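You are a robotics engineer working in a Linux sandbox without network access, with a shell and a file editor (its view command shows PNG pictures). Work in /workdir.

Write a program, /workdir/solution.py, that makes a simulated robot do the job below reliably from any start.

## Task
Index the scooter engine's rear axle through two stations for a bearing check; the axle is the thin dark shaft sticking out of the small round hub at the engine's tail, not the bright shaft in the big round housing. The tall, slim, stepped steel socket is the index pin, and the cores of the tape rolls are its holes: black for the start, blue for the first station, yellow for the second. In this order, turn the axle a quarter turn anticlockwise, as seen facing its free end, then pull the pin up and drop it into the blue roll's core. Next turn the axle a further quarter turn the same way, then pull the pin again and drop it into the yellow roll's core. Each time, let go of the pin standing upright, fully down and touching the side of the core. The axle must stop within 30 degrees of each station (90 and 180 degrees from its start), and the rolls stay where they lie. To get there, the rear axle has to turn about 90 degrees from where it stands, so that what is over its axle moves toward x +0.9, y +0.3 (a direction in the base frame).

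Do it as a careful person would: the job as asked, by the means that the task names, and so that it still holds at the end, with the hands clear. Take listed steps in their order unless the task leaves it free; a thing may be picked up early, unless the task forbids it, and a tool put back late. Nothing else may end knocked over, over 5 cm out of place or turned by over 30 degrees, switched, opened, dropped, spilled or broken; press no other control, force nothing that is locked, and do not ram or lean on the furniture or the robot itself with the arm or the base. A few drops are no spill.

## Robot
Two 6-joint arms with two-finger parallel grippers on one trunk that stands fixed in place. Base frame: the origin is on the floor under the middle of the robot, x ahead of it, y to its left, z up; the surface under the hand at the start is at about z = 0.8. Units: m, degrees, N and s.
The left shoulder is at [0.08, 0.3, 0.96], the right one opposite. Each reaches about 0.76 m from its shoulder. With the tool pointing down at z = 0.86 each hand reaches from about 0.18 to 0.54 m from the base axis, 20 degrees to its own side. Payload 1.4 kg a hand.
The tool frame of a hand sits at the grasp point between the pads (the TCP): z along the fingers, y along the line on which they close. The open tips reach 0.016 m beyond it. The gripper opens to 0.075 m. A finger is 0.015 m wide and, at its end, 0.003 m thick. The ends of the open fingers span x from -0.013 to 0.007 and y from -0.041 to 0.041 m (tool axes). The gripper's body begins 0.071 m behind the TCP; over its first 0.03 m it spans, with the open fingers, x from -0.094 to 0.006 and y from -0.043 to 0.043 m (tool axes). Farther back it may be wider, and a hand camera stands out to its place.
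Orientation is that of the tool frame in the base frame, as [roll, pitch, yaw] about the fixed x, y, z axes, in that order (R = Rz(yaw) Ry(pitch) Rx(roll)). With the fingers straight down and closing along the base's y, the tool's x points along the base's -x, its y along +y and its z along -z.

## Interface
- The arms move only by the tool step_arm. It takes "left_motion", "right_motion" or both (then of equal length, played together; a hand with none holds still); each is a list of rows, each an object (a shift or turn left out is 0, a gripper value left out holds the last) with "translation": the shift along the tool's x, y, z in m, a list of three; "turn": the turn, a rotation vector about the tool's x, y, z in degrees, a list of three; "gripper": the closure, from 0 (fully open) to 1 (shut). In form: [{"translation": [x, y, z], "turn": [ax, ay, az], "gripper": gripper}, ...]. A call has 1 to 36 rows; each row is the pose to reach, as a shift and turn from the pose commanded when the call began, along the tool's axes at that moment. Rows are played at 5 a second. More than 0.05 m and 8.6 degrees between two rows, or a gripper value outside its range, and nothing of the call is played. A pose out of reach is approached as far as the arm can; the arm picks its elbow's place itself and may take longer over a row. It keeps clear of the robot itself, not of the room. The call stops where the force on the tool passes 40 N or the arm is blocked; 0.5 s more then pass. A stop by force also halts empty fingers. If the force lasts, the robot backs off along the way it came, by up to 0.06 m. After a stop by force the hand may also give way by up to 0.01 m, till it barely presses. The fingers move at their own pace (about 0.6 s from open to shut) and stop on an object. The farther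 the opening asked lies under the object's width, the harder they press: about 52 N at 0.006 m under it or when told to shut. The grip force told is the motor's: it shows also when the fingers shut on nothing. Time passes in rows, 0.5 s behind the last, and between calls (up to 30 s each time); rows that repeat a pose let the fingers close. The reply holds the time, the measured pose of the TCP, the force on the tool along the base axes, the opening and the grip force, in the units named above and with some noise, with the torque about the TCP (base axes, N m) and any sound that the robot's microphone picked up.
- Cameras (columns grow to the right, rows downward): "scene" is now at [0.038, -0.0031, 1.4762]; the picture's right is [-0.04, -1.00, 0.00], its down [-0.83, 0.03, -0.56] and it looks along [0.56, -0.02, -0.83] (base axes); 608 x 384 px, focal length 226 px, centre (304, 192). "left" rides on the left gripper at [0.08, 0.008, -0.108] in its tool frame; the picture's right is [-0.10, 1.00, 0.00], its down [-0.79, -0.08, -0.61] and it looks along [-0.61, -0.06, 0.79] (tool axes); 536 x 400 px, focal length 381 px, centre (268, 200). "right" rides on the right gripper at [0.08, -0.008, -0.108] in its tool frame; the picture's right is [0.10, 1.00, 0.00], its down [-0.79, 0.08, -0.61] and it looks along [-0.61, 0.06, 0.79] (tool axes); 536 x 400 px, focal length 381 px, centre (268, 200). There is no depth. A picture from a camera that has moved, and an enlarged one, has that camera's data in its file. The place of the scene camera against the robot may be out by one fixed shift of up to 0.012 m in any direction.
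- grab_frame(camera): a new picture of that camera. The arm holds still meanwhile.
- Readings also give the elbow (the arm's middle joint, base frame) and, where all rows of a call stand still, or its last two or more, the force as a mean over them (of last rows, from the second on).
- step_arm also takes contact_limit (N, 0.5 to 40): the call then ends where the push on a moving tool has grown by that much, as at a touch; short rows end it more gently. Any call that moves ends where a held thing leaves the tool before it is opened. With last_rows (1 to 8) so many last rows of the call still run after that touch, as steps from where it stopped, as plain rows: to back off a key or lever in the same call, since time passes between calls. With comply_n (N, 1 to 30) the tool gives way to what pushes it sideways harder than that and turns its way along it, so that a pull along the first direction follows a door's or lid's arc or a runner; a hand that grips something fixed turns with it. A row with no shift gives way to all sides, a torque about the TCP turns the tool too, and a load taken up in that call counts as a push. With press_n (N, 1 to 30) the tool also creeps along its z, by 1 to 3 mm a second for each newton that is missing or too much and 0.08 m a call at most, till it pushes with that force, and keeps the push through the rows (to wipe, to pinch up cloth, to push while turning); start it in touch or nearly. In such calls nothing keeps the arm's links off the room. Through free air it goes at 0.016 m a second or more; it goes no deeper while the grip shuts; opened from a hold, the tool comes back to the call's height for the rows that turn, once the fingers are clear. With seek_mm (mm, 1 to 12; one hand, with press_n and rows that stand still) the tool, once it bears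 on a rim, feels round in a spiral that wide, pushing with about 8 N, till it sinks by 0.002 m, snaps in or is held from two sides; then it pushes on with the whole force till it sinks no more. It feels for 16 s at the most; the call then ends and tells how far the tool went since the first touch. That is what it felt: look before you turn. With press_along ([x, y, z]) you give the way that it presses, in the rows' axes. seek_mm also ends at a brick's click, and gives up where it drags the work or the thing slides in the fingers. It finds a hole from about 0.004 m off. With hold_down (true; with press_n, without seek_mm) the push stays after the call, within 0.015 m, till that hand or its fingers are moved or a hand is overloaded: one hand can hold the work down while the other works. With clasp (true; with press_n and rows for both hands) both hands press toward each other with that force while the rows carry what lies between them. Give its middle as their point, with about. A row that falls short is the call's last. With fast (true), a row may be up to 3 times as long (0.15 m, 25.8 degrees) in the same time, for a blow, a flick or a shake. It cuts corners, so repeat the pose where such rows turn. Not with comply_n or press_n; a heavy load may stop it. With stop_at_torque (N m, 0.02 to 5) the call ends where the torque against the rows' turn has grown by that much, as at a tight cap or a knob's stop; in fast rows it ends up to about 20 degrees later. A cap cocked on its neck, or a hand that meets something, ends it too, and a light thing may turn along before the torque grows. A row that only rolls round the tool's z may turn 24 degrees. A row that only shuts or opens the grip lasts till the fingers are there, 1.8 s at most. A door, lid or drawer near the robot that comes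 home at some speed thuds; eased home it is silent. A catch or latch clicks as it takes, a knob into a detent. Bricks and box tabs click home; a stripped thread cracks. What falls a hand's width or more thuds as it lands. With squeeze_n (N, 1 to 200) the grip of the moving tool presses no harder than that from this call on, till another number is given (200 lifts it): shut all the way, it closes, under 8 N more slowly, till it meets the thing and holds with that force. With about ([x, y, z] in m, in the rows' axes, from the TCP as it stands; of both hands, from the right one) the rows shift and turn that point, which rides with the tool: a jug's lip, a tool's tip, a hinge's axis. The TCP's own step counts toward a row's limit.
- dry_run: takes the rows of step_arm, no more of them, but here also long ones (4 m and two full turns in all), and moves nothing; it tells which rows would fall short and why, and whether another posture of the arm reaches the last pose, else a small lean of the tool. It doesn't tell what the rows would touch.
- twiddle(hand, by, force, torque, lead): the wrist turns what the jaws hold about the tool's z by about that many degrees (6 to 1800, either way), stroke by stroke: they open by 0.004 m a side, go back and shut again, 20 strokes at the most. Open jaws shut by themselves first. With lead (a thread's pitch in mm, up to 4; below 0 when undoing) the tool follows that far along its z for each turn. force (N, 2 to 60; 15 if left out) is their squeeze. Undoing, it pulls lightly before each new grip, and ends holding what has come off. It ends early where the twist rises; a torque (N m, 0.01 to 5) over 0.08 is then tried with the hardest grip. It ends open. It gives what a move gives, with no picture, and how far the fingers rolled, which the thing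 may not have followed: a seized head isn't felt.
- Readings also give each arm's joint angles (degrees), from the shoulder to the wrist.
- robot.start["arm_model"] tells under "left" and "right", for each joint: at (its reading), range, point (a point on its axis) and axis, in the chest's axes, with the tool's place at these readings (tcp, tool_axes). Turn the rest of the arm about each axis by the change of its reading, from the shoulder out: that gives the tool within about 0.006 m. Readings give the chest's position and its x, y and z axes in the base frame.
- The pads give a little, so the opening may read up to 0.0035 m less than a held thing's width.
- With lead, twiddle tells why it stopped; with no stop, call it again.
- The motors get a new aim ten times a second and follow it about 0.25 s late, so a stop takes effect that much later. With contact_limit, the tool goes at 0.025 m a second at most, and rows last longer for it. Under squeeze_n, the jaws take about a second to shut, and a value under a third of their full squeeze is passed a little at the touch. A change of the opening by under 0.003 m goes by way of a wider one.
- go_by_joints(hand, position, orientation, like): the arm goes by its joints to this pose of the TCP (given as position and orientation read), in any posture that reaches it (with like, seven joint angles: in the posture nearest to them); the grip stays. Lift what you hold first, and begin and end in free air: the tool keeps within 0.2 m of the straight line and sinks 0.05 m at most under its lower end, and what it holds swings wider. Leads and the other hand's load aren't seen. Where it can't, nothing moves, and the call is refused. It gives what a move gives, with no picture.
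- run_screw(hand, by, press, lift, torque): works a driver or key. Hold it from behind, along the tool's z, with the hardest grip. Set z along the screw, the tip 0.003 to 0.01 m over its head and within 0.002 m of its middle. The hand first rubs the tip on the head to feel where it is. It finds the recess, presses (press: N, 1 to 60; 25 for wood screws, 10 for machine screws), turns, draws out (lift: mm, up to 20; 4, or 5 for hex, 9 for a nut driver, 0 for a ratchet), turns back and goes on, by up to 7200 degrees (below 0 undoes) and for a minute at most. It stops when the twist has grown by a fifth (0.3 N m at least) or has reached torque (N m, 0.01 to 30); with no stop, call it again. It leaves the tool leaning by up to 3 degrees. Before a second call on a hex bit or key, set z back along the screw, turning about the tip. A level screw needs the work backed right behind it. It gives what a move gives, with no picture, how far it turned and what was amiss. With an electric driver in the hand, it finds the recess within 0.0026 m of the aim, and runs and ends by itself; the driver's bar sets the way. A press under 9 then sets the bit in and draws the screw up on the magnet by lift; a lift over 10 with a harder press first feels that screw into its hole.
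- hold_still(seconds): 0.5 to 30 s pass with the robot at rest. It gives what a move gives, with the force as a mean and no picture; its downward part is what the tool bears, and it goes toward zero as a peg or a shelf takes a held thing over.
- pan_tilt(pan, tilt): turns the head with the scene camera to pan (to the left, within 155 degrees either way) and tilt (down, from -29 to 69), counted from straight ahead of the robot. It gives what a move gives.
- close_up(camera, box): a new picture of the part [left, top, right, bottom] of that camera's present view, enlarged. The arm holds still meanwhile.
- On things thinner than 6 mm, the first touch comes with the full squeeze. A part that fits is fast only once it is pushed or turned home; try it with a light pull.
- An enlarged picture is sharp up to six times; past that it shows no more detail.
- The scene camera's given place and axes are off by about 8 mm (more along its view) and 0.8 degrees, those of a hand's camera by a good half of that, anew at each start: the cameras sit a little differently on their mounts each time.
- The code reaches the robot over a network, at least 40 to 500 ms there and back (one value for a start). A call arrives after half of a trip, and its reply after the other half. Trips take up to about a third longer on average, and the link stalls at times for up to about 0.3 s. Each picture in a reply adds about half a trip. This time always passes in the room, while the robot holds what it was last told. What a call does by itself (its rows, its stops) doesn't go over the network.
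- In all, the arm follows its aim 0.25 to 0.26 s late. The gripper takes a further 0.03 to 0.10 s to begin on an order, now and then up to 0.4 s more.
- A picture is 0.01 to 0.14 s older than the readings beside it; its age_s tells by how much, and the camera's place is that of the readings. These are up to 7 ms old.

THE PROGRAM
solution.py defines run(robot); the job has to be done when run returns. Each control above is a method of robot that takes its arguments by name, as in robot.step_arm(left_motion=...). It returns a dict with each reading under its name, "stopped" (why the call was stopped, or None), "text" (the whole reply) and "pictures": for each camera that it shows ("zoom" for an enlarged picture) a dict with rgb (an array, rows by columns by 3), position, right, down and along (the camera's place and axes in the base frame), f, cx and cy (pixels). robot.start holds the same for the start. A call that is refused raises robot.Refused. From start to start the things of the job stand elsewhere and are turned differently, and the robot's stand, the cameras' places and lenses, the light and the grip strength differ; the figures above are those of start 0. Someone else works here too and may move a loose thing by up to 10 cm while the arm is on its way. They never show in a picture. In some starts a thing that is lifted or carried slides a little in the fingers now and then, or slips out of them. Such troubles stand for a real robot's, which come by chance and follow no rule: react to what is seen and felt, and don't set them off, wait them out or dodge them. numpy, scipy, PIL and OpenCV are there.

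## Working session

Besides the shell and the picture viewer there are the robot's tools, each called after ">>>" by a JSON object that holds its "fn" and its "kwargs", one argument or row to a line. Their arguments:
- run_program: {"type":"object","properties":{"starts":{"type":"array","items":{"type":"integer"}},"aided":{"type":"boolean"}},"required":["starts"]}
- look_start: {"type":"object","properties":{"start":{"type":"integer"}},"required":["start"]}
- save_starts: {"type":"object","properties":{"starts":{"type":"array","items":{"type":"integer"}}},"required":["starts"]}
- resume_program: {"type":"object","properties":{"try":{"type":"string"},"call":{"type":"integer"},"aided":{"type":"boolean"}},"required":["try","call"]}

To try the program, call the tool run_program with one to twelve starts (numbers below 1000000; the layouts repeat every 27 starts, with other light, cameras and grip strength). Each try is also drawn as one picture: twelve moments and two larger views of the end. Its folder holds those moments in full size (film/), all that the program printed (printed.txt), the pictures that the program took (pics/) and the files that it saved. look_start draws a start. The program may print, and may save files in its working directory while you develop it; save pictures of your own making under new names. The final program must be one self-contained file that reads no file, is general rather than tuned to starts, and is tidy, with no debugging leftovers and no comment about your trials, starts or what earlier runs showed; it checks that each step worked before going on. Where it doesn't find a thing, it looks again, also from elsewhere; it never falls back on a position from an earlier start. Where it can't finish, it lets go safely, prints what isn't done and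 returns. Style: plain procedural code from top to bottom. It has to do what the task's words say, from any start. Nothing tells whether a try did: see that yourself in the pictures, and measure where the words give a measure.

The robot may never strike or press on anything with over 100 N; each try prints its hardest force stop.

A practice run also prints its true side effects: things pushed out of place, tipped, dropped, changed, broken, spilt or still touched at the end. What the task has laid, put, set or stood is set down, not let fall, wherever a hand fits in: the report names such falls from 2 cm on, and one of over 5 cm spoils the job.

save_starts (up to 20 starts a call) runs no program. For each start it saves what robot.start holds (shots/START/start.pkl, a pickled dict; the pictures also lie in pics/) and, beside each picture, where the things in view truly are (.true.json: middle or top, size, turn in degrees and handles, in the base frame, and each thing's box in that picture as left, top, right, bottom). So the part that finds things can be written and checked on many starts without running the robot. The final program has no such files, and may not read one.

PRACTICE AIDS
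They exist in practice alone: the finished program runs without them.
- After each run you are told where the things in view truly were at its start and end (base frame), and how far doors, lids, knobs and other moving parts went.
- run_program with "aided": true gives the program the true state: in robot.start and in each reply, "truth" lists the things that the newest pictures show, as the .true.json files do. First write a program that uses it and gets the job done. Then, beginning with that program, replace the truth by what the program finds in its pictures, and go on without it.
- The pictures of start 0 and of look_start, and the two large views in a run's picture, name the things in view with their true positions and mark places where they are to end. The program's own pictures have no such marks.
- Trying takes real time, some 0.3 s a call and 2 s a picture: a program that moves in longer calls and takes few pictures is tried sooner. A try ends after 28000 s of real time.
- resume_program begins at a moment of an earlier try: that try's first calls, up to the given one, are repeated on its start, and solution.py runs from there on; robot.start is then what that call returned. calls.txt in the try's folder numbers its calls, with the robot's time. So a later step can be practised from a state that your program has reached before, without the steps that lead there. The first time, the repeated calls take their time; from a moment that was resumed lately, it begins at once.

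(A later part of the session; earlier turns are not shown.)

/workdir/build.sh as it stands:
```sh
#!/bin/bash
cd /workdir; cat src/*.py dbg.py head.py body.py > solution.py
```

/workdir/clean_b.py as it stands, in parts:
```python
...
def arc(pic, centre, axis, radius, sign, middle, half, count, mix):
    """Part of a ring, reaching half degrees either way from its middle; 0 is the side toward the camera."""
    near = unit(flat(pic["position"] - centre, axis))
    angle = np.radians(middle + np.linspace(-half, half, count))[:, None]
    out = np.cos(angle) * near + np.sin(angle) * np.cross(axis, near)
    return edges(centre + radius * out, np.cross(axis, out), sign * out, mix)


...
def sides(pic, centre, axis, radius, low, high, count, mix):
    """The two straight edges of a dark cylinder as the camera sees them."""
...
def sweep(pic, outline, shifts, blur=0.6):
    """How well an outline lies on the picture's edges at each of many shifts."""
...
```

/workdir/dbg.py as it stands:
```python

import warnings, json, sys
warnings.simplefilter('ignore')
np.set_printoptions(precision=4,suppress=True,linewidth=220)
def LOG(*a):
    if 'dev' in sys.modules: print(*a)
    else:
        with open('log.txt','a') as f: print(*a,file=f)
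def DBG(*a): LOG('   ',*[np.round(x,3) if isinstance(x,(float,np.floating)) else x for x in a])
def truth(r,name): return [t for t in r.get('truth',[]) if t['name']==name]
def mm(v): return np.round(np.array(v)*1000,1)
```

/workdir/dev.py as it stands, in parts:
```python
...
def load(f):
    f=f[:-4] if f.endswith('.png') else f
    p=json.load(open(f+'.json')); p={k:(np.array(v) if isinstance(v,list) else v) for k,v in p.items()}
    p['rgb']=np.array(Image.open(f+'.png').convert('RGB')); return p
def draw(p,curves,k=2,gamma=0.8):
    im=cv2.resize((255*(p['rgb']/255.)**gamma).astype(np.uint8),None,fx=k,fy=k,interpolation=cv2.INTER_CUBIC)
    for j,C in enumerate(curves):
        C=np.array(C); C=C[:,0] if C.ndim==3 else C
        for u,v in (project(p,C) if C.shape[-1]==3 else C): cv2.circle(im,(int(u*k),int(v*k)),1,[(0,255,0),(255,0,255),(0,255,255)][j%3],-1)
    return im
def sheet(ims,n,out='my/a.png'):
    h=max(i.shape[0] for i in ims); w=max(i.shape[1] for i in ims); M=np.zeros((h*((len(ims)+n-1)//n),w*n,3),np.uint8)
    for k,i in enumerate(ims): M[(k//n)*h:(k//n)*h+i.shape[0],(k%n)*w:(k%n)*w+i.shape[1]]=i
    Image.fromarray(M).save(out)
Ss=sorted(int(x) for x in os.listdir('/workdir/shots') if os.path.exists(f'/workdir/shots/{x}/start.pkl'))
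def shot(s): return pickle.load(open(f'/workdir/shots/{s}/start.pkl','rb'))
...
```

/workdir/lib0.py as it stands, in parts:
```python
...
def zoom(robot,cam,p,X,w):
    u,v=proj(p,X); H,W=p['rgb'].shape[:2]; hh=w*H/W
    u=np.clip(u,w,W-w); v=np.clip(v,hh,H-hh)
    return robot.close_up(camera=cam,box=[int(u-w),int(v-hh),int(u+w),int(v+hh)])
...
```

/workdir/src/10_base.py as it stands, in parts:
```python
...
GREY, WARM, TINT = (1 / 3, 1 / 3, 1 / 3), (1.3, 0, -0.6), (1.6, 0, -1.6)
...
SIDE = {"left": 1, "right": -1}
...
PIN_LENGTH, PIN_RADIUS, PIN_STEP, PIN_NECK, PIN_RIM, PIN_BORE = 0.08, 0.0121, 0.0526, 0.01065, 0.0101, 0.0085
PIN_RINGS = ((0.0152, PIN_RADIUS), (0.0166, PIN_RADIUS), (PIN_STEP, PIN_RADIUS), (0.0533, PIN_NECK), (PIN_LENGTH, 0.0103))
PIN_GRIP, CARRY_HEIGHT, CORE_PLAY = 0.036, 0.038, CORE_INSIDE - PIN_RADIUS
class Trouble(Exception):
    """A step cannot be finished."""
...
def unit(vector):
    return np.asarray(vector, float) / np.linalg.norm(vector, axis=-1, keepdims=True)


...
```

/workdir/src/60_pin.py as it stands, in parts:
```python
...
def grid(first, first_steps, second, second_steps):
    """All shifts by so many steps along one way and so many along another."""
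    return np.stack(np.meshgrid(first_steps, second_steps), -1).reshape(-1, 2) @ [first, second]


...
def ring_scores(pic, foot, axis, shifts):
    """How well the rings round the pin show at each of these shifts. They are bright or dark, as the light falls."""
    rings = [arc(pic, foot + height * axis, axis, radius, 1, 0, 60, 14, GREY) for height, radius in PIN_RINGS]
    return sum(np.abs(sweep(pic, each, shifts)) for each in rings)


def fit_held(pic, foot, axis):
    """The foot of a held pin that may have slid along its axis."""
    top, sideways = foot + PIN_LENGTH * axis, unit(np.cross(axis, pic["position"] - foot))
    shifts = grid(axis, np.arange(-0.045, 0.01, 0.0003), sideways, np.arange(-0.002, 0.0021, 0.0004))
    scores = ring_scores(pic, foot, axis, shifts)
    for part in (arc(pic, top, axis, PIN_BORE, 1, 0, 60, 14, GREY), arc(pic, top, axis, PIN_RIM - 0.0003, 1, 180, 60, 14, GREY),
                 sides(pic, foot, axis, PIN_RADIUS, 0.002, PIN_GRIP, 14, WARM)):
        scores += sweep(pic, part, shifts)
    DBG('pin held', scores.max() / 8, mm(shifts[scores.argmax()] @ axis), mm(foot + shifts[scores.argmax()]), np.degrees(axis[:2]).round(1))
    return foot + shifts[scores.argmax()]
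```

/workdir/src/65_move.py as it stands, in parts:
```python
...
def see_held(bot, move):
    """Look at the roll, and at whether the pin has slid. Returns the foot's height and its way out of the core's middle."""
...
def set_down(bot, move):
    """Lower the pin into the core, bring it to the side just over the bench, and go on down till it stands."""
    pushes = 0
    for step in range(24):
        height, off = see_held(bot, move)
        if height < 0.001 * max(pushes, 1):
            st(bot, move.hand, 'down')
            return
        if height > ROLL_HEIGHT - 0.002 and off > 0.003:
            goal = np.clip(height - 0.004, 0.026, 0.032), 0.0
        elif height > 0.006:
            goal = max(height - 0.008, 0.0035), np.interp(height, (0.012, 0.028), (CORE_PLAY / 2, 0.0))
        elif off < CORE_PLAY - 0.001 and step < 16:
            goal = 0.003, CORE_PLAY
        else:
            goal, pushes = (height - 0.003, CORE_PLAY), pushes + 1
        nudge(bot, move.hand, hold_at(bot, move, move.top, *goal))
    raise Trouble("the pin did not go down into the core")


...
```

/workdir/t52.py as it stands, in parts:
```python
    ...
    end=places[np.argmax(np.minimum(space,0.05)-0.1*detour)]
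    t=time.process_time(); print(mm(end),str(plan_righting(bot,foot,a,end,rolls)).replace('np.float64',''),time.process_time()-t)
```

```bash
cd /workdir && cat > t53.py <<'E'
from dev import *
ims=[]
for n,foot,ax in ((27,[452.1,144.3,841.4],[-2.6,1.3]),(30,[432.4,127.2,829.2],[-3.7,1.7]),(37,[381,95.8,841.4],[-2.3,1.5]),(41,[335.9,62.1,842],[-2.5,1.8]),(47,[326.8,34.1,842.7],[-2.3,2.8]),(49,[329,31.3,798.2],[-1.3,2.7])):
    pic=load(glob.glob(f'runs/038_start17/pics/{n:03d}_zoom.png')[0]); foot=np.array(foot)/1000; axis=unit(np.r_[np.radians(ax),1])
    top=foot+PIN_LENGTH*axis
    C=[np.concatenate([arc(pic,foot+h*axis,axis,r,1,0,60,14,GREY) for h,r in PIN_RINGS]+[arc(pic,top,axis,PIN_BORE,1,0,60,14,GREY),arc(pic,top,axis,PIN_RIM-0.0003,1,180,60,14,GREY),sides(pic,foot,axis,PIN_RADIUS,0.002,PIN_GRIP,14,WARM)])]
    ims.append(cv2.resize(draw(pic,C,2)[:,200:900],None,fx=0.7,fy=0.7,interpolation=cv2.INTER_AREA))
sheet(ims,3)
E
python3 t53.py
```

```text
(no output)
```

View /workdir/my/a.png

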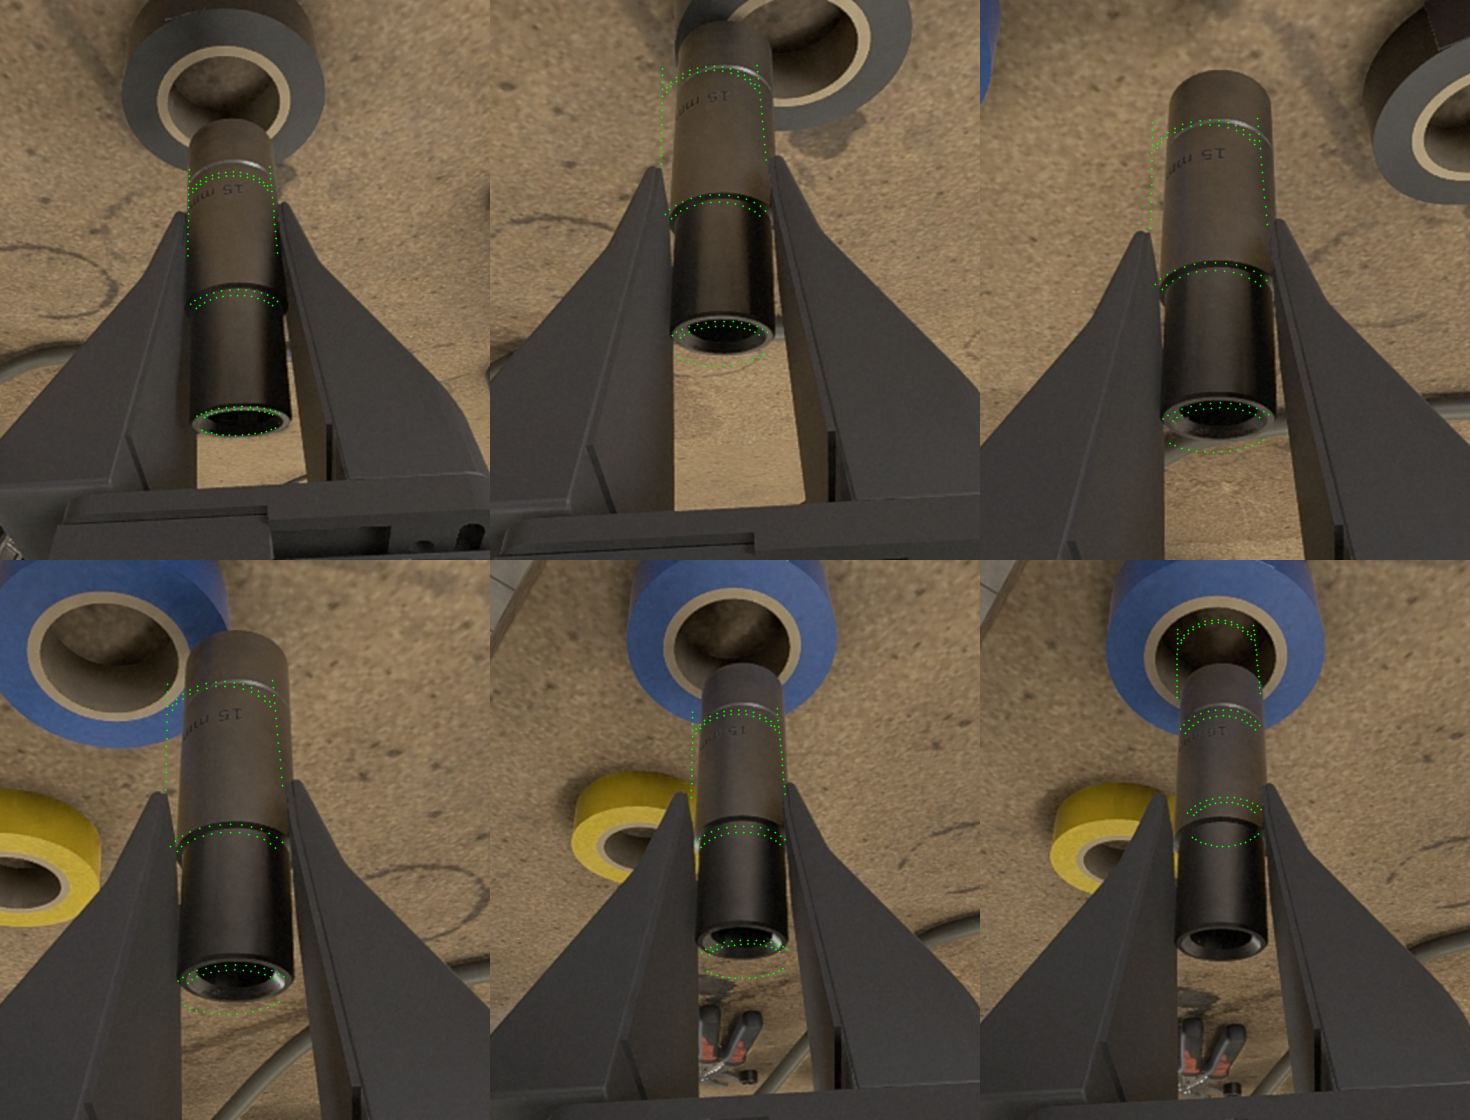

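```bash
cd /workdir && cat > t54.py <<'E'
from dev import *
import dev,re
from multiprocessing import Pool
dev.DBG=lambda *a: None
num=lambda s: np.array(re.findall(r'-?\d+\.?\d*(?:e-?\d+)?',s),float)
def held_scores(pic,foot,axis,shifts):
    top=foot+PIN_LENGTH*axis
    scores=ring_scores(pic,foot,axis,shifts)
    for part in (arc(pic, top, axis, PIN_BORE, 1, 0, 60, 14, GREY), arc(pic, top, axis, PIN_RIM - 0.0003, 1, 180, 60, 14, GREY),sides(pic, foot, axis, PIN_RADIUS, 0.002, PIN_GRIP, 14, WARM)):
        scores+=sweep(pic,part,shifts)
    return scores/8
def one(run):
    L=open(run+'/log.txt').read()
    shift={h:np.zeros(3) for h in SIDE}; q={h:0 for h in SIDE}
    for h,v,s in re.findall(r'calib (\w+) \S+ \[(.*?)\] (\S+)',L):
        if float(s)>q[h]: q[h]=float(s); shift[h]=num(v)/1000
    S=shot(Ss[0]); M={}
    for h in SIDE:
        p=S['pictures'][h]; axes=Rotation.from_euler('xyz',S[h+'_orientation'],degrees=True).as_matrix(); M[h]=axes.T@np.c_[p['right'],p['down'],p['along']]
    E=[num(l[12:]) for l in L.split('\n') if l.startswith('    pin held')]
    fs=[f for f in sorted(glob.glob(run+'/pics/*zoom.png')) if json.load(open(f[:-4]+'.json'))['position'][2]<1.2]
    out=[];k=0
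    for e in E:
        foot=e[2:5]/1000; a=np.radians(e[5:7]); axis=np.r_[a,np.sqrt(1-a@a)]
        for j in range(k,len(fs)):
            pj=json.load(open(fs[j][:-4]+'.json'))
            if np.linalg.norm(np.array(pj['position'])-foot)>0.22: continue
            pic=load(fs[j]); raw=pic['position']; hit=None
            for h in SIDE:
                if not q[h]: continue
                pic['position']=raw-np.c_[pic['right'],pic['down'],pic['along']]@M[h].T@shift[h]
                if abs(held_scores(pic,foot,axis,np.zeros((1,3)))[0]-e[0])<0.03: hit=pic['position']; break
            if hit is not None:
                out.append(dict(f=fs[j],position=hit,foot=foot-e[1]/1000*axis,axis=axis,score=e[0],slide=e[1])); k=j+1; break
    return out
if __name__=='__main__':
    runs=sorted(sum((glob.glob(f'runs/{r}_start*') for r in ('033','034','035','036','037','038')),[]))
    with Pool() as P: D=sum(P.map(one,[r for r in runs if os.path.exists(r+'/log.txt')]),[])
    pickle.dump(D,open('my/H1.pkl','wb')); print(len(D), sum(d['score']<0.45 for d in D))
E
time python3 t54.py
```

```text
808 76
real	0m36.816s
user	0m46.583s
sys	0m7.307s
```

```bash
cd /workdir && cat > t55.py <<'E'
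from t54 import *
D=pickle.load(open('my/H1.pkl','rb'))
def two(d):
    pic=load(d['f']); pic['position']=d['position']; foot,axis=d['foot'],d['axis']
    side=unit(np.cross(axis,pic['position']-foot)); fore=np.cross(side,axis)
    shifts=grid(axis,np.arange(-0.045,0.01,0.0003),side,np.arange(-0.002,0.0021,0.0004))
    sc=held_scores(pic,foot,axis,shifts); near=np.abs(shifts@axis)<0.003
    base=sc.max(); res={}
    t=time.process_time()
    for s in (-0.075,-0.05,-0.025,0,0.025,0.05,0.075):
        for f in (-0.06,0,0.06):
            a=unit(axis+s*side+f*fore); v=held_scores(pic,foot+PIN_STEP*(axis-a),a,shifts); res[s,f]=(v.max(),shifts[v.argmax()]@axis)
    b=max(res,key=lambda k:res[k][0]); b0=max([k for k in res if k[1]==0],key=lambda k:res[k][0])
    return f"{d['f'][5:-9]:24s} base {base:.2f} slide {1000*shifts[sc.argmax()]@axis:6.1f} near {sc[near].max():.2f} far {sc[np.abs(shifts@axis)>0.005].max():.2f} | side {b0[0]:6.3f} +{res[b0][0]-base:.2f} {1000*res[b0][1]:6.1f} | both {b} +{res[b][0]-base:.2f} {1000*res[b][1]:6.1f}  {time.process_time()-t:.1f}s"
if __name__=='__main__':
    with Pool() as P: print('\n'.join(P.map(two,[d for d in D if d['score']<0.42 or d['slide']<-3])))
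E
time python3 t55.py
```

```text
033_start124/pics/229    base 0.62 slide  -14.7 near 0.10 far 0.62 | side  0.000 +0.00  -14.7 | both (0, 0) +0.00  -14.7  2.2s
033_start124/pics/256    base 0.41 slide    0.0 near 0.41 far 0.18 | side  0.050 +0.00    0.3 | both (0.025, 0.06) +0.05    1.2  2.2s
033_start129/pics/206    base 0.51 slide  -35.1 near 0.30 far 0.51 | side  0.025 +0.04  -35.1 | both (0.025, -0.06) +0.04  -36.3  2.0s
033_start133/pics/260    base 0.53 slide  -16.8 near 0.15 far 0.53 | side  0.000 +0.00  -16.8 | both (0, 0) +0.00  -16.8  2.1s
033_start133/pics/294    base 0.40 slide    0.6 near 0.40 far 0.14 | side -0.075 +0.10    0.6 | both (0, 0.06) +0.12    0.9  2.2s
034_start103/pics/063    base 0.38 slide    0.3 near 0.38 far 0.17 | side -0.025 +0.00    0.3 | both (-0.025, 0) +0.00    0.3  2.3s
034_start109/pics/122    base 0.41 slide    0.3 near 0.41 far 0.17 | side  0.000 +0.00    0.3 | both (-0.05, -0.06) +0.04   -0.3  2.2s
034_start109/pics/124    base 0.38 slide   -0.9 near 0.38 far 0.19 | side -0.025 +0.04   -0.6 | both (-0.025, 0) +0.04   -0.6  2.1s
034_start124/pics/111    base 0.42 slide    0.9 near 0.42 far 0.18 | side  0.000 +0.00    0.9 | both (0, 0) +0.00    0.9  2.1s
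034_start124/pics/113    base 0.39 slide    0.6 near 0.39 far 0.18 | side  0.050 +0.02    0.6 | both (0.025, -0.06) +0.05    0.0  2.1s
034_start124/pics/115    base 0.39 slide   -0.3 near 0.39 far 0.20 | side  0.050 +0.01    0.0 | both (-0.025, -0.06) +0.04   -0.6  2.1s
034_start124/pics/118    base 0.40 slide    0.0 near 0.40 far 0.18 | side  0.025 +0.02    0.0 | both (-0.025, -0.06) +0.06   -0.3  2.1s
034_start124/pics/120    base 0.34 slide    0.6 near 0.34 far 0.15 | side -0.050 +0.02    0.6 | both (-0.05, 0.06) +0.04    1.2  2.1s
034_start130/pics/027    base 0.75 slide  -13.8 near 0.10 far 0.75 | side  0.000 +0.00  -13.8 | both (0, 0) +0.00  -13.8  2.1s
034_start130/pics/064    base 0.39 slide   -0.6 near 0.39 far 0.15 | side -0.050 +0.05   -0.3 | both (0, 0.06) +0.10    0.0  2.2s
034_start131/pics/124    base 0.36 slide   -0.3 near 0.36 far 0.19 | side  0.025 +0.05   -0.6 | both (0.025, 0) +0.05   -0.6  2.1s
034_start131/pics/126    base 0.33 slide    0.0 near 0.33 far 0.16 | side -0.050 +0.08    0.0 | both (-0.05, 0) +0.08    0.0  2.1s
034_start133/pics/128    base 0.36 slide    0.3 near 0.36 far 0.22 | side  0.075 +0.03    0.3 | both (-0.025, -0.06) +0.05    0.0  2.1s
034_start133/pics/131    base 0.39 slide    0.9 near 0.39 far 0.21 | side  0.025 +0.00    0.6 | both (-0.025, -0.06) +0.04    0.3  2.1s
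034_start133/pics/133    base 0.36 slide   -1.2 near 0.36 far 0.15 | side -0.050 +0.02   -1.2 | both (-0.05, -0.06) +0.05   -1.2  2.0s
034_start133/pics/135    base 0.36 slide    0.6 near 0.36 far 0.18 | side -0.025 +0.02    0.0 | both (0.025, 0.06) +0.04    0.6  2.1s
035_start127/pics/197    base 0.39 slide   -0.3 near 0.39 far 0.18 | side -0.025 +0.03   -0.3 | both (-0.05, 0.06) +0.08    0.3  2.2s
035_start131/pics/112    base 0.34 slide    0.0 near 0.34 far 0.17 | side  0.025 +0.08    1.2 | both (0.025, 0) +0.08    1.2  2.2s
035_start131/pics/115    base 0.41 slide    0.0 near 0.41 far 0.20 | side  0.025 +0.05    0.0 | both (0.025, 0) +0.05    0.0  2.2s
035_start132/pics/137    base 0.39 slide    0.3 near 0.39 far 0.19 | side  0.075 +0.03    0.0 | both (-0.025, -0.06) +0.06   -0.3  2.1s
035_start132/pics/139    base 0.38 slide   -0.3 near 0.38 far 0.20 | side -0.025 +0.00   -0.3 | both (-0.025, -0.06) +0.05   -1.2  2.0s
035_start132/pics/141    base 0.35 slide   -0.3 near 0.35 far 0.19 | side -0.025 +0.06    0.0 | both (0.05, 0.06) +0.07    0.3  2.0s
036_start1/pics/022      base 0.53 slide  -39.9 near 0.24 far 0.53 | side  0.025 +0.01  -39.9 | both (0.025, 0) +0.01  -39.9  2.1s
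036_start1/pics/149      base 0.39 slide    0.3 near 0.39 far 0.18 | side  0.025 +0.03    0.3 | both (0.025, 0) +0.03    0.3  2.1s
036_start1/pics/151      base 0.37 slide   -0.3 near 0.37 far 0.18 | side  0.050 +0.01   -0.6 | both (-0.05, -0.06) +0.05   -0.9  2.2s
036_start1/pics/154      base 0.36 slide    0.0 near 0.36 far 0.18 | side -0.025 +0.04    0.0 | both (-0.025, 0) +0.04    0.0  2.3s
036_start13/pics/025     base 0.56 slide  -40.2 near 0.27 far 0.56 | side  0.000 +0.00  -40.2 | both (0.05, -0.06) +0.03  -40.5  2.2s
036_start13/pics/084     base 0.38 slide  -24.0 near 0.15 far 0.38 | side  0.050 +0.01  -24.0 | both (0.075, -0.06) +0.03  -24.9  2.2s
036_start13/pics/160     base 0.41 slide    0.3 near 0.41 far 0.20 | side -0.025 +0.01    0.3 | both (-0.05, -0.06) +0.03   -0.3  2.1s
036_start16/pics/034     base 0.32 slide  -39.3 near 0.24 far 0.32 | side -0.025 +0.11  -39.3 | both (-0.025, 0) +0.11  -39.3  2.3s
036_start16/pics/138     base 0.36 slide  -18.9 near 0.14 far 0.36 | side  0.025 +0.03  -19.5 | both (0.025, 0) +0.03  -19.5  2.1s
036_start16/pics/250     base 0.40 slide    0.0 near 0.40 far 0.21 | side  0.050 +0.00   -0.3 | both (-0.025, -0.06) +0.06   -0.9  2.2s
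036_start16/pics/252     base 0.40 slide    0.0 near 0.40 far 0.19 | side  0.000 +0.00    0.0 | both (0.075, 0.06) +0.01    0.3  2.2s
036_start4/pics/026      base 0.52 slide  -33.6 near 0.32 far 0.52 | side -0.025 +0.02  -33.6 | both (-0.025, 0) +0.02  -33.6  2.2s
037_start11/pics/024     base 0.57 slide  -24.3 near 0.23 far 0.57 | side  0.000 +0.00  -24.3 | both (0, 0) +0.00  -24.3  2.2s
037_start11/pics/092     base 0.47 slide   -3.3 near 0.35 far 0.35 | side  0.000 +0.00   -3.3 | both (0, -0.06) +0.04   -4.8  2.2s
037_start11/pics/152     base 0.36 slide   -0.3 near 0.36 far 0.17 | side  0.050 +0.06   -0.3 | both (0.025, 0.06) +0.09    0.3  2.2s
037_start14/pics/032     base 0.31 slide  -31.8 near 0.20 far 0.31 | side  0.050 +0.11  -29.4 | both (0.05, -0.06) +0.14  -31.2  2.2s
037_start4/pics/026      base 0.43 slide  -35.4 near 0.38 far 0.43 | side  0.025 +0.01  -35.7 | both (-0.025, -0.06) +0.07  -36.6  2.1s
037_start8/pics/350      base 0.41 slide    0.3 near 0.41 far 0.25 | side  0.000 +0.00    0.3 | both (0, 0) +0.00    0.3  2.1s
037_start8/pics/370      base 0.42 slide    0.3 near 0.42 far 0.16 | side  0.025 +0.03    0.3 | both (-0.075, -0.06) +0.06   -0.9  2.2s
038_start14/pics/266     base 0.35 slide   -0.9 near 0.35 far 0.20 | side -0.025 +0.04   -0.3 | both (0.025, 0.06) +0.07    0.6  2.1s
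038_start17/pics/030     base 0.33 slide  -16.5 near 0.09 far 0.33 | side  0.075 +0.03  -16.2 | both (0.05, 0.06) +0.09  -15.3  2.2s
038_start17/pics/034     base 0.32 slide    0.6 near 0.32 far 0.25 | side  0.025 +0.04    0.6 | both (0.025, 0.06) +0.09    1.8  2.3s
038_start17/pics/037     base 0.32 slide   -0.3 near 0.32 far 0.23 | side  0.025 +0.05   -0.3 | both (0.05, 0.06) +0.11    1.2  2.2s
038_start17/pics/039     base 0.33 slide   -0.3 near 0.33 far 0.24 | side  0.050 +0.06    0.0 | both (0.025, 0.06) +0.09    1.2  2.2s
038_start17/pics/041     base 0.26 slide    4.2 near 0.26 far 0.13 | side  0.025 +0.04   -0.3 | both (0.025, 0) +0.04   -0.3  2.2s
038_start17/pics/044     base 0.24 slide    0.3 near 0.24 far 0.17 | side  0.000 +0.00    0.3 | both (0.075, -0.06) +0.03   -1.2  2.3s
038_start17/pics/047     base 0.25 slide    1.5 near 0.25 far 0.18 | side  0.000 +0.00    1.5 | both (0.025, 0.06) +0.04    1.8  2.2s
038_start17/pics/049     base 0.22 slide  -11.1 near 0.22 far 0.22 | side -0.075 +0.06  -33.9 | both (0.075, -0.06) +0.07   -2.4  2.1s
038_start20/pics/021     base 0.46 slide  -36.0 near 0.23 far 0.46 | side  0.025 +0.06  -36.9 | both (0.025, 0) +0.06  -36.9  2.0s
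038_start20/pics/085     base 0.54 slide  -12.0 near 0.17 far 0.54 | side  0.025 +0.05  -12.3 | both (0.025, 0) +0.05  -12.3  2.2s
038_start23/pics/047     base 0.44 slide  -15.9 near 0.15 far 0.44 | side  0.025 +0.06  -15.9 | both (0.025, 0) +0.06  -15.9  2.1s
038_start23/pics/122     base 0.42 slide    0.0 near 0.42 far 0.20 | side  0.050 +0.02   -0.3 | both (0.025, 0.06) +0.07    0.3  2.2s
038_start23/pics/124     base 0.36 slide   -0.9 near 0.36 far 0.19 | side -0.075 +0.09   -0.9 | both (-0.025, 0.06) +0.10   -0.3  2.2s
real	1m15.830s
user	2m17.407s
sys	0m0.681s
```

```bash
cd /workdir && python3 - <<'E'
def sub(p,a,b):
    s=open(p).read(); assert s.count(a)==1,(p,a); open(p,'w').write(s.replace(a,b))
sub('src/60_pin.py','''    """The foot of a held pin that may have slid along its axis."""''','''    """The foot of a held pin that may have slid along its axis. A long slide must fit clearly better than none."""''')
sub('src/60_pin.py','''    scores = ring_scores(pic, foot, axis, shifts)
''','''    scores = ring_scores(pic, foot, axis, shifts) - 0.25 * (np.abs(shifts @ axis) > 0.005)
''')
sub('src/65_move.py','''        height, off = see_held(bot, move)
        if height < 0.001''','''        height, off = see_held(bot, move)
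        if height < -0.0035:
            raise Trouble("the pin is not seen clearly in the fingers")
        if height < 0.001''')
E
grep -h "^held" runs/03[3-8]*/log.txt | python3 -c "
import sys,re,numpy as np
h=np.array([float(re.findall(r'-?\d+\.?\d*',l.split('FOOT')[1])[2]) for l in sys.stdin]); print(len(h),np.sort(h)[:25])"; ./build.sh
```

```text
503 [-5.8 -2.5 -1.8 -1.5 -1.4 -1.3 -1.  -0.9 -0.9 -0.8 -0.5 -0.5 -0.4 -0.4
 -0.4 -0.4 -0.3 -0.2 -0.1 -0.1 -0.1 -0.1 -0.1 -0.1 -0.1]
```

>>> {"fn": "run_program", "kwargs": {
  "starts": [17,19,22],
  "aided": true
}}

```text
start 17: the program ran to its end; ended at 167 s after 134 calls; force stops 0; side effects: none; picture: runs/039_start17/film.png
truly, at the start (base frame, m): rear axle middle [0.758, -0.187, 0.909], turned to 0.0 degrees (shut 0.0, open 360.0); deep socket middle [0.45, 0.15, 0.84], turned -90.0 degrees; insulating tape middle [0.327, 0.044, 0.809], turned -149.0 degrees; insulating tape middle [0.362, -0.061, 0.809], turned 10.0 degrees; centre stand middle [0.412, -0.356, 0.905], turned to -0.0 degrees (shut 85.0, open 0.0); insulating tape middle [0.45, 0.15, 0.809], turned -90.0 degrees; long string of old sealant middle [0.504, -0.353, 0.802]; short string of old sealant middle [0.511, -0.348, 0.802]; grey hose middle [0.584, -0.108, 0.844]; grease brush middle [0.63, 0.24, 0.808], turned 2.0 degrees; water pump pliers middle [0.631, -0.334, 0.809], turned -90.0 degrees; gearbox cover middle [0.597, 0.439, 0.807], turned -86.0 degrees; pliers handle middle [0.628, -0.318, 0.81], turned to -0.0 degrees (shut -3.0, open 28.0); piston middle [0.67, 0.29, 0.823], turned -70.0 degrees; crankcase bolt middle [0.502, -0.307, 1.145], turned -161.0 degrees; scooter engine middle [0.631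, -0.376, 1.034], turned -161.0 degrees
truly, at the end (base frame, m): rear axle middle [0.758, -0.187, 0.909], turned to 0.0 degrees (shut 0.0, open 360.0); deep socket middle [0.363, -0.062, 0.84], turned -126.0 degrees; insulating tape middle [0.347, 0.065, 0.809], turned -145.0 degrees; insulating tape middle [0.359, -0.064, 0.809], turned 11.0 degrees; centre stand middle [0.412, -0.356, 0.905], turned to -0.0 degrees (shut 85.0, open 0.0); lighter flint wheel middle [0.326, -0.537, 0.865], turned to -0.0 degrees (shut 0.0, open 360.0); lighter gas key middle [0.321, -0.539, 0.859], slid to -0.0 (shut 0.0, open 0.003); engine spark plug middle [0.404, -0.396, 1.173], turned to 0.0 degrees (shut 0.0, open 360.0); crankcase bolt middle [0.456, -0.333, 1.082], turned -161.0 degrees; lighter middle [0.329, -0.537, 0.834], turned -165.0 degrees; crankshaft middle [0.514, -0.278, 1.063], turned to 0.0 degrees (shut 0.0, open 360.0); crankcase bolt middle [0.502, -0.307, 1.145], turned -161.0 degrees; long string of old sealant middle [0.504, -0.353, 0.802]; crankcase bolt middle [0.535, -0.332, 1.182], turned -161.0 degrees; short string of old sealant middle [0.511, -0.348, 0.802]; insulating tape middle [0.446, 0.151, 0.809], turned -90.0 degrees
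truly, parts that move: rear axle turns from 0 (shut) to 360 (open) degrees: 0 at the start, 0 to 0 on the way, 0 at the end; centre stand turns from 85 (shut) to 0 (open) degrees: -0 at the start, -0 to -0 on the way, -0 at the end; pliers handle turns from -3 (shut) to 28 (open) degrees: -0 at the start, -0 to -0 on the way, -0 at the end; engine spark plug turns from 0 (shut) to 360 (open) degrees: 0 at the start, 0 to 0 on the way, 0 at the end; crankshaft turns from 0 (shut) to 360 (open) degrees: 0 at the start, 0 to 0 on the way, 0 at the end; clear box lid turns from 0 (shut) to 170 (open) degrees: 69 at the start, 69 to 69 on the way, 69 at the end; lighter flint wheel turns from 0 (shut) to 360 (open) degrees: -0 at the start, -0 to -0 on the way, -0 at the end; lighter gas key slides from 0 (shut) to 3 (open) mm: -0 at the start, -0 to -0 on the way, -0 at the end
Done.

start 19: the simulator could not run this start; take another

start 22: the program ran to its end; ended at 229 s after 115 calls; force stops 0; side effects: none; picture: runs/039_start22/film.png
truly, at the start (base frame, m): rear axle middle [0.708, -0.237, 0.909], turned to 0.0 degrees (shut 0.0, open 360.0); deep socket middle [0.4, 0.1, 0.84], turned -90.0 degrees; insulating tape middle [0.308, -0.119, 0.809], turned -90.0 degrees; insulating tape middle [0.399, -0.148, 0.809], turned -7.0 degrees; grey hose middle [0.534, -0.158, 0.844]; centre stand middle [0.362, -0.406, 0.905], turned to -0.0 degrees (shut 85.0, open 0.0); gearbox cover middle [0.547, 0.389, 0.807], turned -86.0 degrees; insulating tape middle [0.4, 0.1, 0.809], turned -90.0 degrees; grease brush middle [0.58, 0.19, 0.808], turned 2.0 degrees; water pump pliers middle [0.581, -0.384, 0.809], turned -90.0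 degrees; piston middle [0.62, 0.24, 0.823], turned -70.0 degrees; pliers handle middle [0.578, -0.368, 0.81], turned to -0.0 degrees (shut -3.0, open 28.0); battery pack latch middle [0.545, 0.5, 0.831], turned to -0.0 degrees (shut 0.0, open 14.0); carburettor float bowl middle [0.65, 0.32, 0.813], turned -78.0 degrees; battery pack middle [0.6, 0.5, 0.822], turned -90.0 degrees; scooter engine middle [0.581, -0.426, 1.034], turned -161.0 degrees
truly, at the end (base frame, m): rear axle middle [0.708, -0.237, 0.909], turned to 0.0 degrees (shut 0.0, open 360.0); deep socket middle [0.295, 0.037, 0.812], turned -107.0 degrees; insulating tape middle [0.308, -0.119, 0.809], turned -90.0 degrees; insulating tape middle [0.399, -0.148, 0.809], turned -7.0 degrees; centre stand middle [0.362, -0.406, 0.905], turned to -0.0 degrees (shut 85.0, open 0.0); crankcase bolt middle [0.406, -0.383, 1.082], turned -161.0 degrees; engine spark plug middle [0.354, -0.446, 1.173], turned to 0.0 degrees (shut 0.0, open 360.0); crankshaft middle [0.464, -0.328, 1.063], turned to 0.0 degrees (shut 0.0, open 360.0); crankcase bolt middle [0.452, -0.357, 1.145], turned -161.0 degrees; lighter middle [0.279, -0.587, 0.834], turned -165.0 degrees; long string of old sealant middle [0.454, -0.403, 0.802]; crankcase bolt middle [0.485, -0.382, 1.182], turned -161.0 degrees; short string of old sealant middle [0.461, -0.398, 0.802]; scooter engine middle [0.581, -0.426, 1.034], turned -161.0 degrees; insulating tape middle [0.397, 0.102, 0.809], turned -89.0 degrees; water pump pliers middle [0.581, -0.384, 0.809], turned -90.0 degrees
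truly, parts that move: rear axle turns from 0 (shut) to 360 (open) degrees: 0 at the start, 0 to 0 on the way, 0 at the end; centre stand turns from 85 (shut) to 0 (open) degrees: -0 at the start, -0 to -0 on the way, -0 at the end; pliers handle turns from -3 (shut) to 28 (open) degrees: -0 at the start, -0 to -0 on the way, -0 at the end; battery pack latch turns from 0 (shut) to 14 (open) degrees: -0 at the start, -0 to -0 on the way, -0 at the end; engine spark plug turns from 0 (shut) to 360 (open) degrees: 0 at the start, 0 to 0 on the way, 0 at the end; clear box lid turns from 0 (shut) to 170 (open) degrees: 69 at the start, 69 to 69 on the way, 69 at the end; crankshaft turns from 0 (shut) to 360 (open) degrees: 0 at the start, 0 to 0 on the way, 0 at the end
Trouble: the pin has slipped out of the fingers
Trouble: the hand met something at the fallen pin
Trouble: the hand met something at the fallen pin
Trouble: the hand met something at the fallen pin
Trouble: the hand met something at the fallen pin
Not done: moving the pin to the blue roll, turning the axle to the second station, moving the pin to the yellow roll
```

```bash
cd /workdir && grep -E "^DROP|TROUBLE|STOP|plan namespace|    found|^found|    loose|^near|^righted|calib" runs/039_start22/log.txt | sed 's/np.float64//g' | cut -c1-280; grep -A45 ^DROP runs/039_start17/log.txt | grep -v "^    " | cut -c1-220 | head -40
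```

```text
    calib left None [ 5.5  0.5 -7.5] 1.0
DROP 1 0.027 4 t 41.8 None ANG 0.0 off [-1.1  2.6 -1.3] [-0.1 -0.5 -0.4] F [0.5, -0.2, 0.4] gap 0.0 37.5 [0.295, 0.037, 0.812] 90 [[0.308, -0.119], [0.399, -0.148], [0.397, 0.102]]
TROUBLE the pin has slipped out of the fingers
    found [332.5  20.2 812.6] [-0.9568  0.2908  0.    ] [[ 397.3   95.7  819. ]
found    t 49.8 None ANG 0.0 off [ 2.4 -0.3  1.4] [-0.4  0.6 -0.1] F [-0.5, -2.5, -2.9] gap 0.0748 0.1 [0.295, 0.037, 0.812] 90 [[0.308, -0.119], [0.399, -0.148], [0.397, 0.102]]
    plan namespace(hand='right', azimuth=(163.0964121867633), tilt=-32, lean=(90.0), height=0.066, aside=array([-0., -0.,  0.]), end_azimuth=(79.599984104887), end_lean=0, room=(43.364930775671695)) [365.  20. 800.]
    calib right None [ 7.6 -7.8 -6.5] 0.868
    loose 0.15 [306.1  45.8 812.4] [-0.9631  0.2434 -0.1145] [11.9 14.  -0.2]
STOP None ["right hand out of reach, approached as far as the arm can: row 3 (row 3: the arm would meet the robot's body; short by 0.011 m and 1.0 degrees)"]
TROUBLE the hand met something at the fallen pin
    found [332.4  20.2 812.9] [-0.9576  0.288   0.    ] [[ 397.3   95.7  819. ]
found    t 94.4 None ANG 0.0 off [1.4 0.1 0.5] [-0.4  0.3 -0.2] F [0.1, -0.6, -1.4] gap 0.0748 0.0 [0.295, 0.037, 0.812] 90 [[0.308, -0.119], [0.399, -0.148], [0.397, 0.102]]
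    plan namespace(hand='right', azimuth=(163.26109677234922), tilt=-32, lean=(90.0), height=0.066, aside=array([-0., -0.,  0.]), end_azimuth=(79.61145292467859), end_lean=0, room=(43.49549187182764)) [365.  20. 800.]
    loose 0.156 [304.6  44.3 814.8] [-0.9585  0.2718 -0.0858] [10.4 12.5  1.9]
STOP None ["right hand out of reach, approached as far as the arm can: row 2 (row 2: the arm would meet the robot's body; short by 0.003 m and 0.0 degrees)"]
TROUBLE the hand met something at the fallen pin
    found [332.2  20.4 813.3] [-0.959   0.2835  0.    ] [[ 397.3   95.7  819. ]
found    t 138.5 None ANG 0.0 off [0.6 0.1 0.1] [-0.4  0.2 -0.3] F [-0.9, -0.5, -0.9] gap 0.0748 0.1 [0.295, 0.037, 0.812] 90 [[0.308, -0.119], [0.399, -0.148], [0.397, 0.102]]
    plan namespace(hand='right', azimuth=(163.52976853403848), tilt=-32, lean=(90.0), height=0.066, aside=array([-0., -0.,  0.]), end_azimuth=(79.646972509036), end_lean=0, room=(43.69137340709876)) [365.  20. 800.]
    loose 0.182 [303.5  44.3 821.3] [-0.9616  0.2589 -0.091 ] [ 9.6 12.6  8. ]
STOP None ["right hand out of reach, approached as far as the arm can: row 3 (row 3: the arm would meet the robot's body; short by 0.011 m and 0.0 degrees)"]
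TROUBLE the hand met something at the fallen pin
    found [332.6  20.  812.4] [-0.9563  0.2925  0.    ] [[ 397.3   95.7  819. ]
found    t 183.9 None ANG 0.0 off [ 0.3  0.1 -0. ] [-0.4  0.1 -0.3] F [-0.2, -0.2, -0.8] gap 0.0748 0.1 [0.295, 0.037, 0.812] 90 [[0.308, -0.119], [0.399, -0.148], [0.397, 0.102]]
    plan namespace(hand='right', azimuth=(162.99315946444312), tilt=-32, lean=(90.0), height=0.066, aside=array([-0., -0.,  0.]), end_azimuth=(79.57416022439344), end_lean=0, room=(43.311579397197676)) [365.  20. 800.]
    loose 0.179 [302.4  44.7 819.6] [-0.968   0.2506 -0.0103] [ 8.1 13.   7.3]
STOP None ["right hand out of reach, approached as far as the arm can: row 3 (row 3: the arm would meet the robot's body; short by 0.012 m and 1.0 degrees)"]
TROUBLE the hand met something at the fallen pin
DROP 3 0.027 4 t 35.5 None ANG 0.0 off [0.2 2.1 2.2] [-0.5  0.3 -0.2] F [3.9, -1.1, 0.6] gap 0.0239 60.1 [0.431, 0.136, 0.86] 6 [[0.327, 0.044], [0.362, -0.061], [0.446, 0.151]]
carried  t 35.5 None ANG 0.0 off [0.2 2.1 2.2] [-0.5  0.3 -0.2] F [3.9, -1.1, 0.6] gap 0.0239 60.1 [0.431, 0.136, 0.86] 6 [[0.327, 0.044], [0.362, -0.061], [0.446, 0.151]]
carried  t 39.9 None ANG 0.0 off [4.  1.6 4.4] [-0.3  1.5 -0.3] F [5.1, -2.3, -1.2] gap 0.0239 60.1 [0.404, 0.123, 0.876] 5 [[0.327, 0.044], [0.362, -0.061], [0.446, 0.151]]
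carried  t 41.7 None ANG 0.0 off [4.6 0.4 3.8] [ 0.1  1.5 -0.3] F [7.1, -3.7, -1.3] gap 0.0239 60.3 [0.382, 0.108, 0.877] 5 [[0.327, 0.044], [0.362, -0.061], [0.446, 0.151]]
carried  t 43.5 None ANG 0.0 off [3.9 1.2 3.9] [ 0.1  1.6 -0.2] F [4.1, -2.4, -0.3] gap 0.0239 60.7 [0.361, 0.091, 0.876] 5 [[0.327, 0.044], [0.362, -0.061], [0.446, 0.151]]
carried  t 45.4 None ANG 0.0 off [3.9 1.1 3.6] [-0.1  1.4 -0.1] F [5.8, -4.7, -0.9] gap 0.0239 60.2 [0.338, 0.075, 0.876] 6 [[0.327, 0.044], [0.362, -0.061], [0.446, 0.151]]
carried  t 47.2 None ANG 0.0 off [1.4 1.3 4.2] [-0.1  0.6 -0.3] F [4.1, -3.3, 0.2] gap 0.0239 60.0 [0.317, 0.06, 0.876] 6 [[0.327, 0.044], [0.362, -0.061], [0.446, 0.151]]
held     t 49.7 FOOT [-1.6 -1.1 36.2] lean [ 0.31 -0.01] rim 1.8 hold [14.3 -0.4 62.5] [-18.6   0. ]
held     t 51.5 FOOT [ 2.5 -1.8 31. ] lean [-0.62  0.3 ] rim 2.9 hold [14.4 -0.8 62.5] [-18.6  -0. ]
held     t 53.0 FOOT [ 0.2 -0.6 26.4] lean [-0.01  0.11] rim 0.5 hold [14.5 -1.2 62.8] [-18.6  -0. ]
held     t 54.6 FOOT [ 0.7 -0.4 18.6] lean [-0.26  0.29] rim 0.7 hold [14.4 -1.2 62.5] [-18.6  -0. ]
held     t 56.2 FOOT [ 0.   0.6 10.9] lean [-0.06 -0.22] rim 0.5 hold [14.4 -1.2 62.5] [-18.6   0. ]
held     t 57.8 FOOT [0.  1.  2.8] lean [ 0.26 -0.12] rim 1.0 hold [14.4 -0.8 62.8] [-18.6  -0. ]
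held     t 59.3 FOOT [-0.   0.9  2.5] lean [-0.09  0.17] rim 0.9 hold [14.4 -0.8 62.8] [-18.6   0. ]
held     t 60.9 FOOT [-0.1  0.8  2.4] lean [-0.04  0.29] rim 0.9 hold [14.4 -0.8 62.8] [-18.6  -0. ]
held     t 62.4 FOOT [-0.1  0.8  2.2] lean [0.1  0.22] rim 0.8 hold [14.5 -1.2 62.8] [-18.6  -0. ]
held     t 63.9 FOOT [-0.2  0.9  3.2] lean [ 0.12 -0.06] rim 0.9 hold [14.7 -1.2 63.3] [-18.6   0. ]
--
DROP 0 0.05 1 t 70.5 None ANG 0.0 off [-0.3 -0.8 -1.1] [ 0.  -0.3 -0. ] F [-2.1, 2.2, -0.1] gap 0.0232 60.4 [0.354, 0.065, 0.84] 1 [[0.349, 0.062], [0.362, -0.061], [0.446, 0.151]]
held     t 70.5 FOOT [0.8 5.9 1. ] lean [-0.22  0.1 ] rim 6.0 hold [15.7 -0.8 66.5] [-18.6   0. ]
held     t 72.0 FOOT [0.4 6.  1.2] lean [-0.22 -0.03] rim 6.0 hold [15.6 -0.8 66.2] [-18.6  -0. ]
held     t 73.6 FOOT [0.8 5.9 0.8] lean [-0.24 -0.11] rim 5.9 hold [15.8 -0.8 66.7] [-18.6   0. ]
down     t 73.6 None ANG 0.0 off [-4.7  2.  -8.1] [-0.2 -0.7 -0.6] F [-1.3, 1.4, 4.3] gap 0.0232 60.6 [0.354, 0.065, 0.84] 1 [[0.349, 0.062], [0.362, -0.061], [0.446, 0.151]]
open     t 78.4 None ANG 0.0 off [-0.2  0.6 -0.6] [-0.  -0.1 -0.1] F [-0.2, 0.3, 1.0] gap 0.0749 0.1 [0.353, 0.064, 0.84] 0 [[0.349, 0.062], [0.362, -0.061], [0.446, 0.151]]
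stands   t 78.4 FOOT [ 1.   4.9 -0. ] lean [ 0. -0.] rim 5.0
stands   t 82.7 FOOT [ 2.   4.7 -0. ] lean [-0.  0.] rim 5.1
stands   t 86.6 FOOT [ 2.9  4.7 -0. ] lean [0. 0.] rim 5.5
pushed   t 93.3 None ANG 0.0 off [2.5 1.1 3. ] [-0.2  0.8  0.3] F [2.6, -2.1, -0.2] gap 0.0749 0.1 [0.352, 0.063, 0.84] 0 [[0.348, 0.06], [0.362, -0.061], [0.446, 0.151]]
stands   t 93.3 FOOT [1.2 5.2 0. ] lean [-0. -0.] rim 5.3
hover    t 108.7 None ANG 0.0 off [-3.4  0.5 -4.4] [-0.1 -0.3  0.2] F [0.2, 0.1, 1.7] gap 0.0749 0.0 [0.352, 0.063, 0.84] 0 [[0.348, 0.06], [0.362, -0.061], [0.446, 0.151]]
stands   t 111.2 FOOT [0.7 5.3 0. ] lean [-0. -0.] rim 5.3
stands   t 113.5 FOOT [ 1.2  5.3 -0. ] lean [0. 0.] rim 5.4
stands   t 115.2 FOOT [ 1.3  5.2 -0. ] lean [-0.  0.] rim 5.4
closed   t 118.6 None ANG 0.0 off [-1.8 -0.5 -1.6] [ 0.  -0.3 -0.1] F [-1.7, 0.7, 0.4] gap 0.0232 60.3 [0.352, 0.064, 0.84] 0 [[0.349, 0.06], [0.362, -0.061], [0.446, 0.151]]
held     t 121.3 FOOT [ 2.8 -1.4 36.6] lean [ 0.29 -0.01] rim 3.2 hold [11.9 -0.4 41.4] [-19.5   0. ]
carried  t 123.3 None ANG 0.0 off [4.8 1.3 0.8] [ 0.2  0.4 -0.2] F [-2.4, 3.3, -3.6] gap 0.0232 60.4 [0.348, 0.039, 0.88] 1 [[0.347, 0.065], [0.362, -0.061], [0.446, 0.151]]
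```

```bash
cd /workdir && python3 - <<'E'
import glob,re,collections,numpy as np
C=collections.Counter()
for f in sorted(glob.glob('runs/0[23]*/log.txt')):
    if int(f[5:8])<23: continue
    n=0;T=open(f).read();seq=[]
    for l in T.split('\n'):
        if l.startswith('held'):
            v=np.array(re.findall(r'-?\d+\.?\d*',l.split('FOOT')[1])[:3],float)
            if 1<v[2]<=6 and np.hypot(v[0],v[1])<4.1: n+=1; seq.append(round(float(np.hypot(v[0],v[1])),1))
        if l.startswith('down'):
            C[n]+=1
            if n>3: print(f,'DROP' in T,seq)
            n=0;seq=[]
print(sorted(C.items()))
E
```

```text
runs/030_start118/log.txt True [1.4, 2.2, 1.9, 1.8, 2.1, 1.6, 1.3, 1.8, 1.8, 1.7, 1.7, 1.9, 1.8, 2.6, 2.4, 2.4, 3.3]
runs/039_start17/log.txt True [1.0, 0.9, 0.8, 0.8, 0.9, 0.9, 0.9]
[(0, 17), (1, 76), (2, 10), (3, 1), (7, 1), (17, 1)]
```

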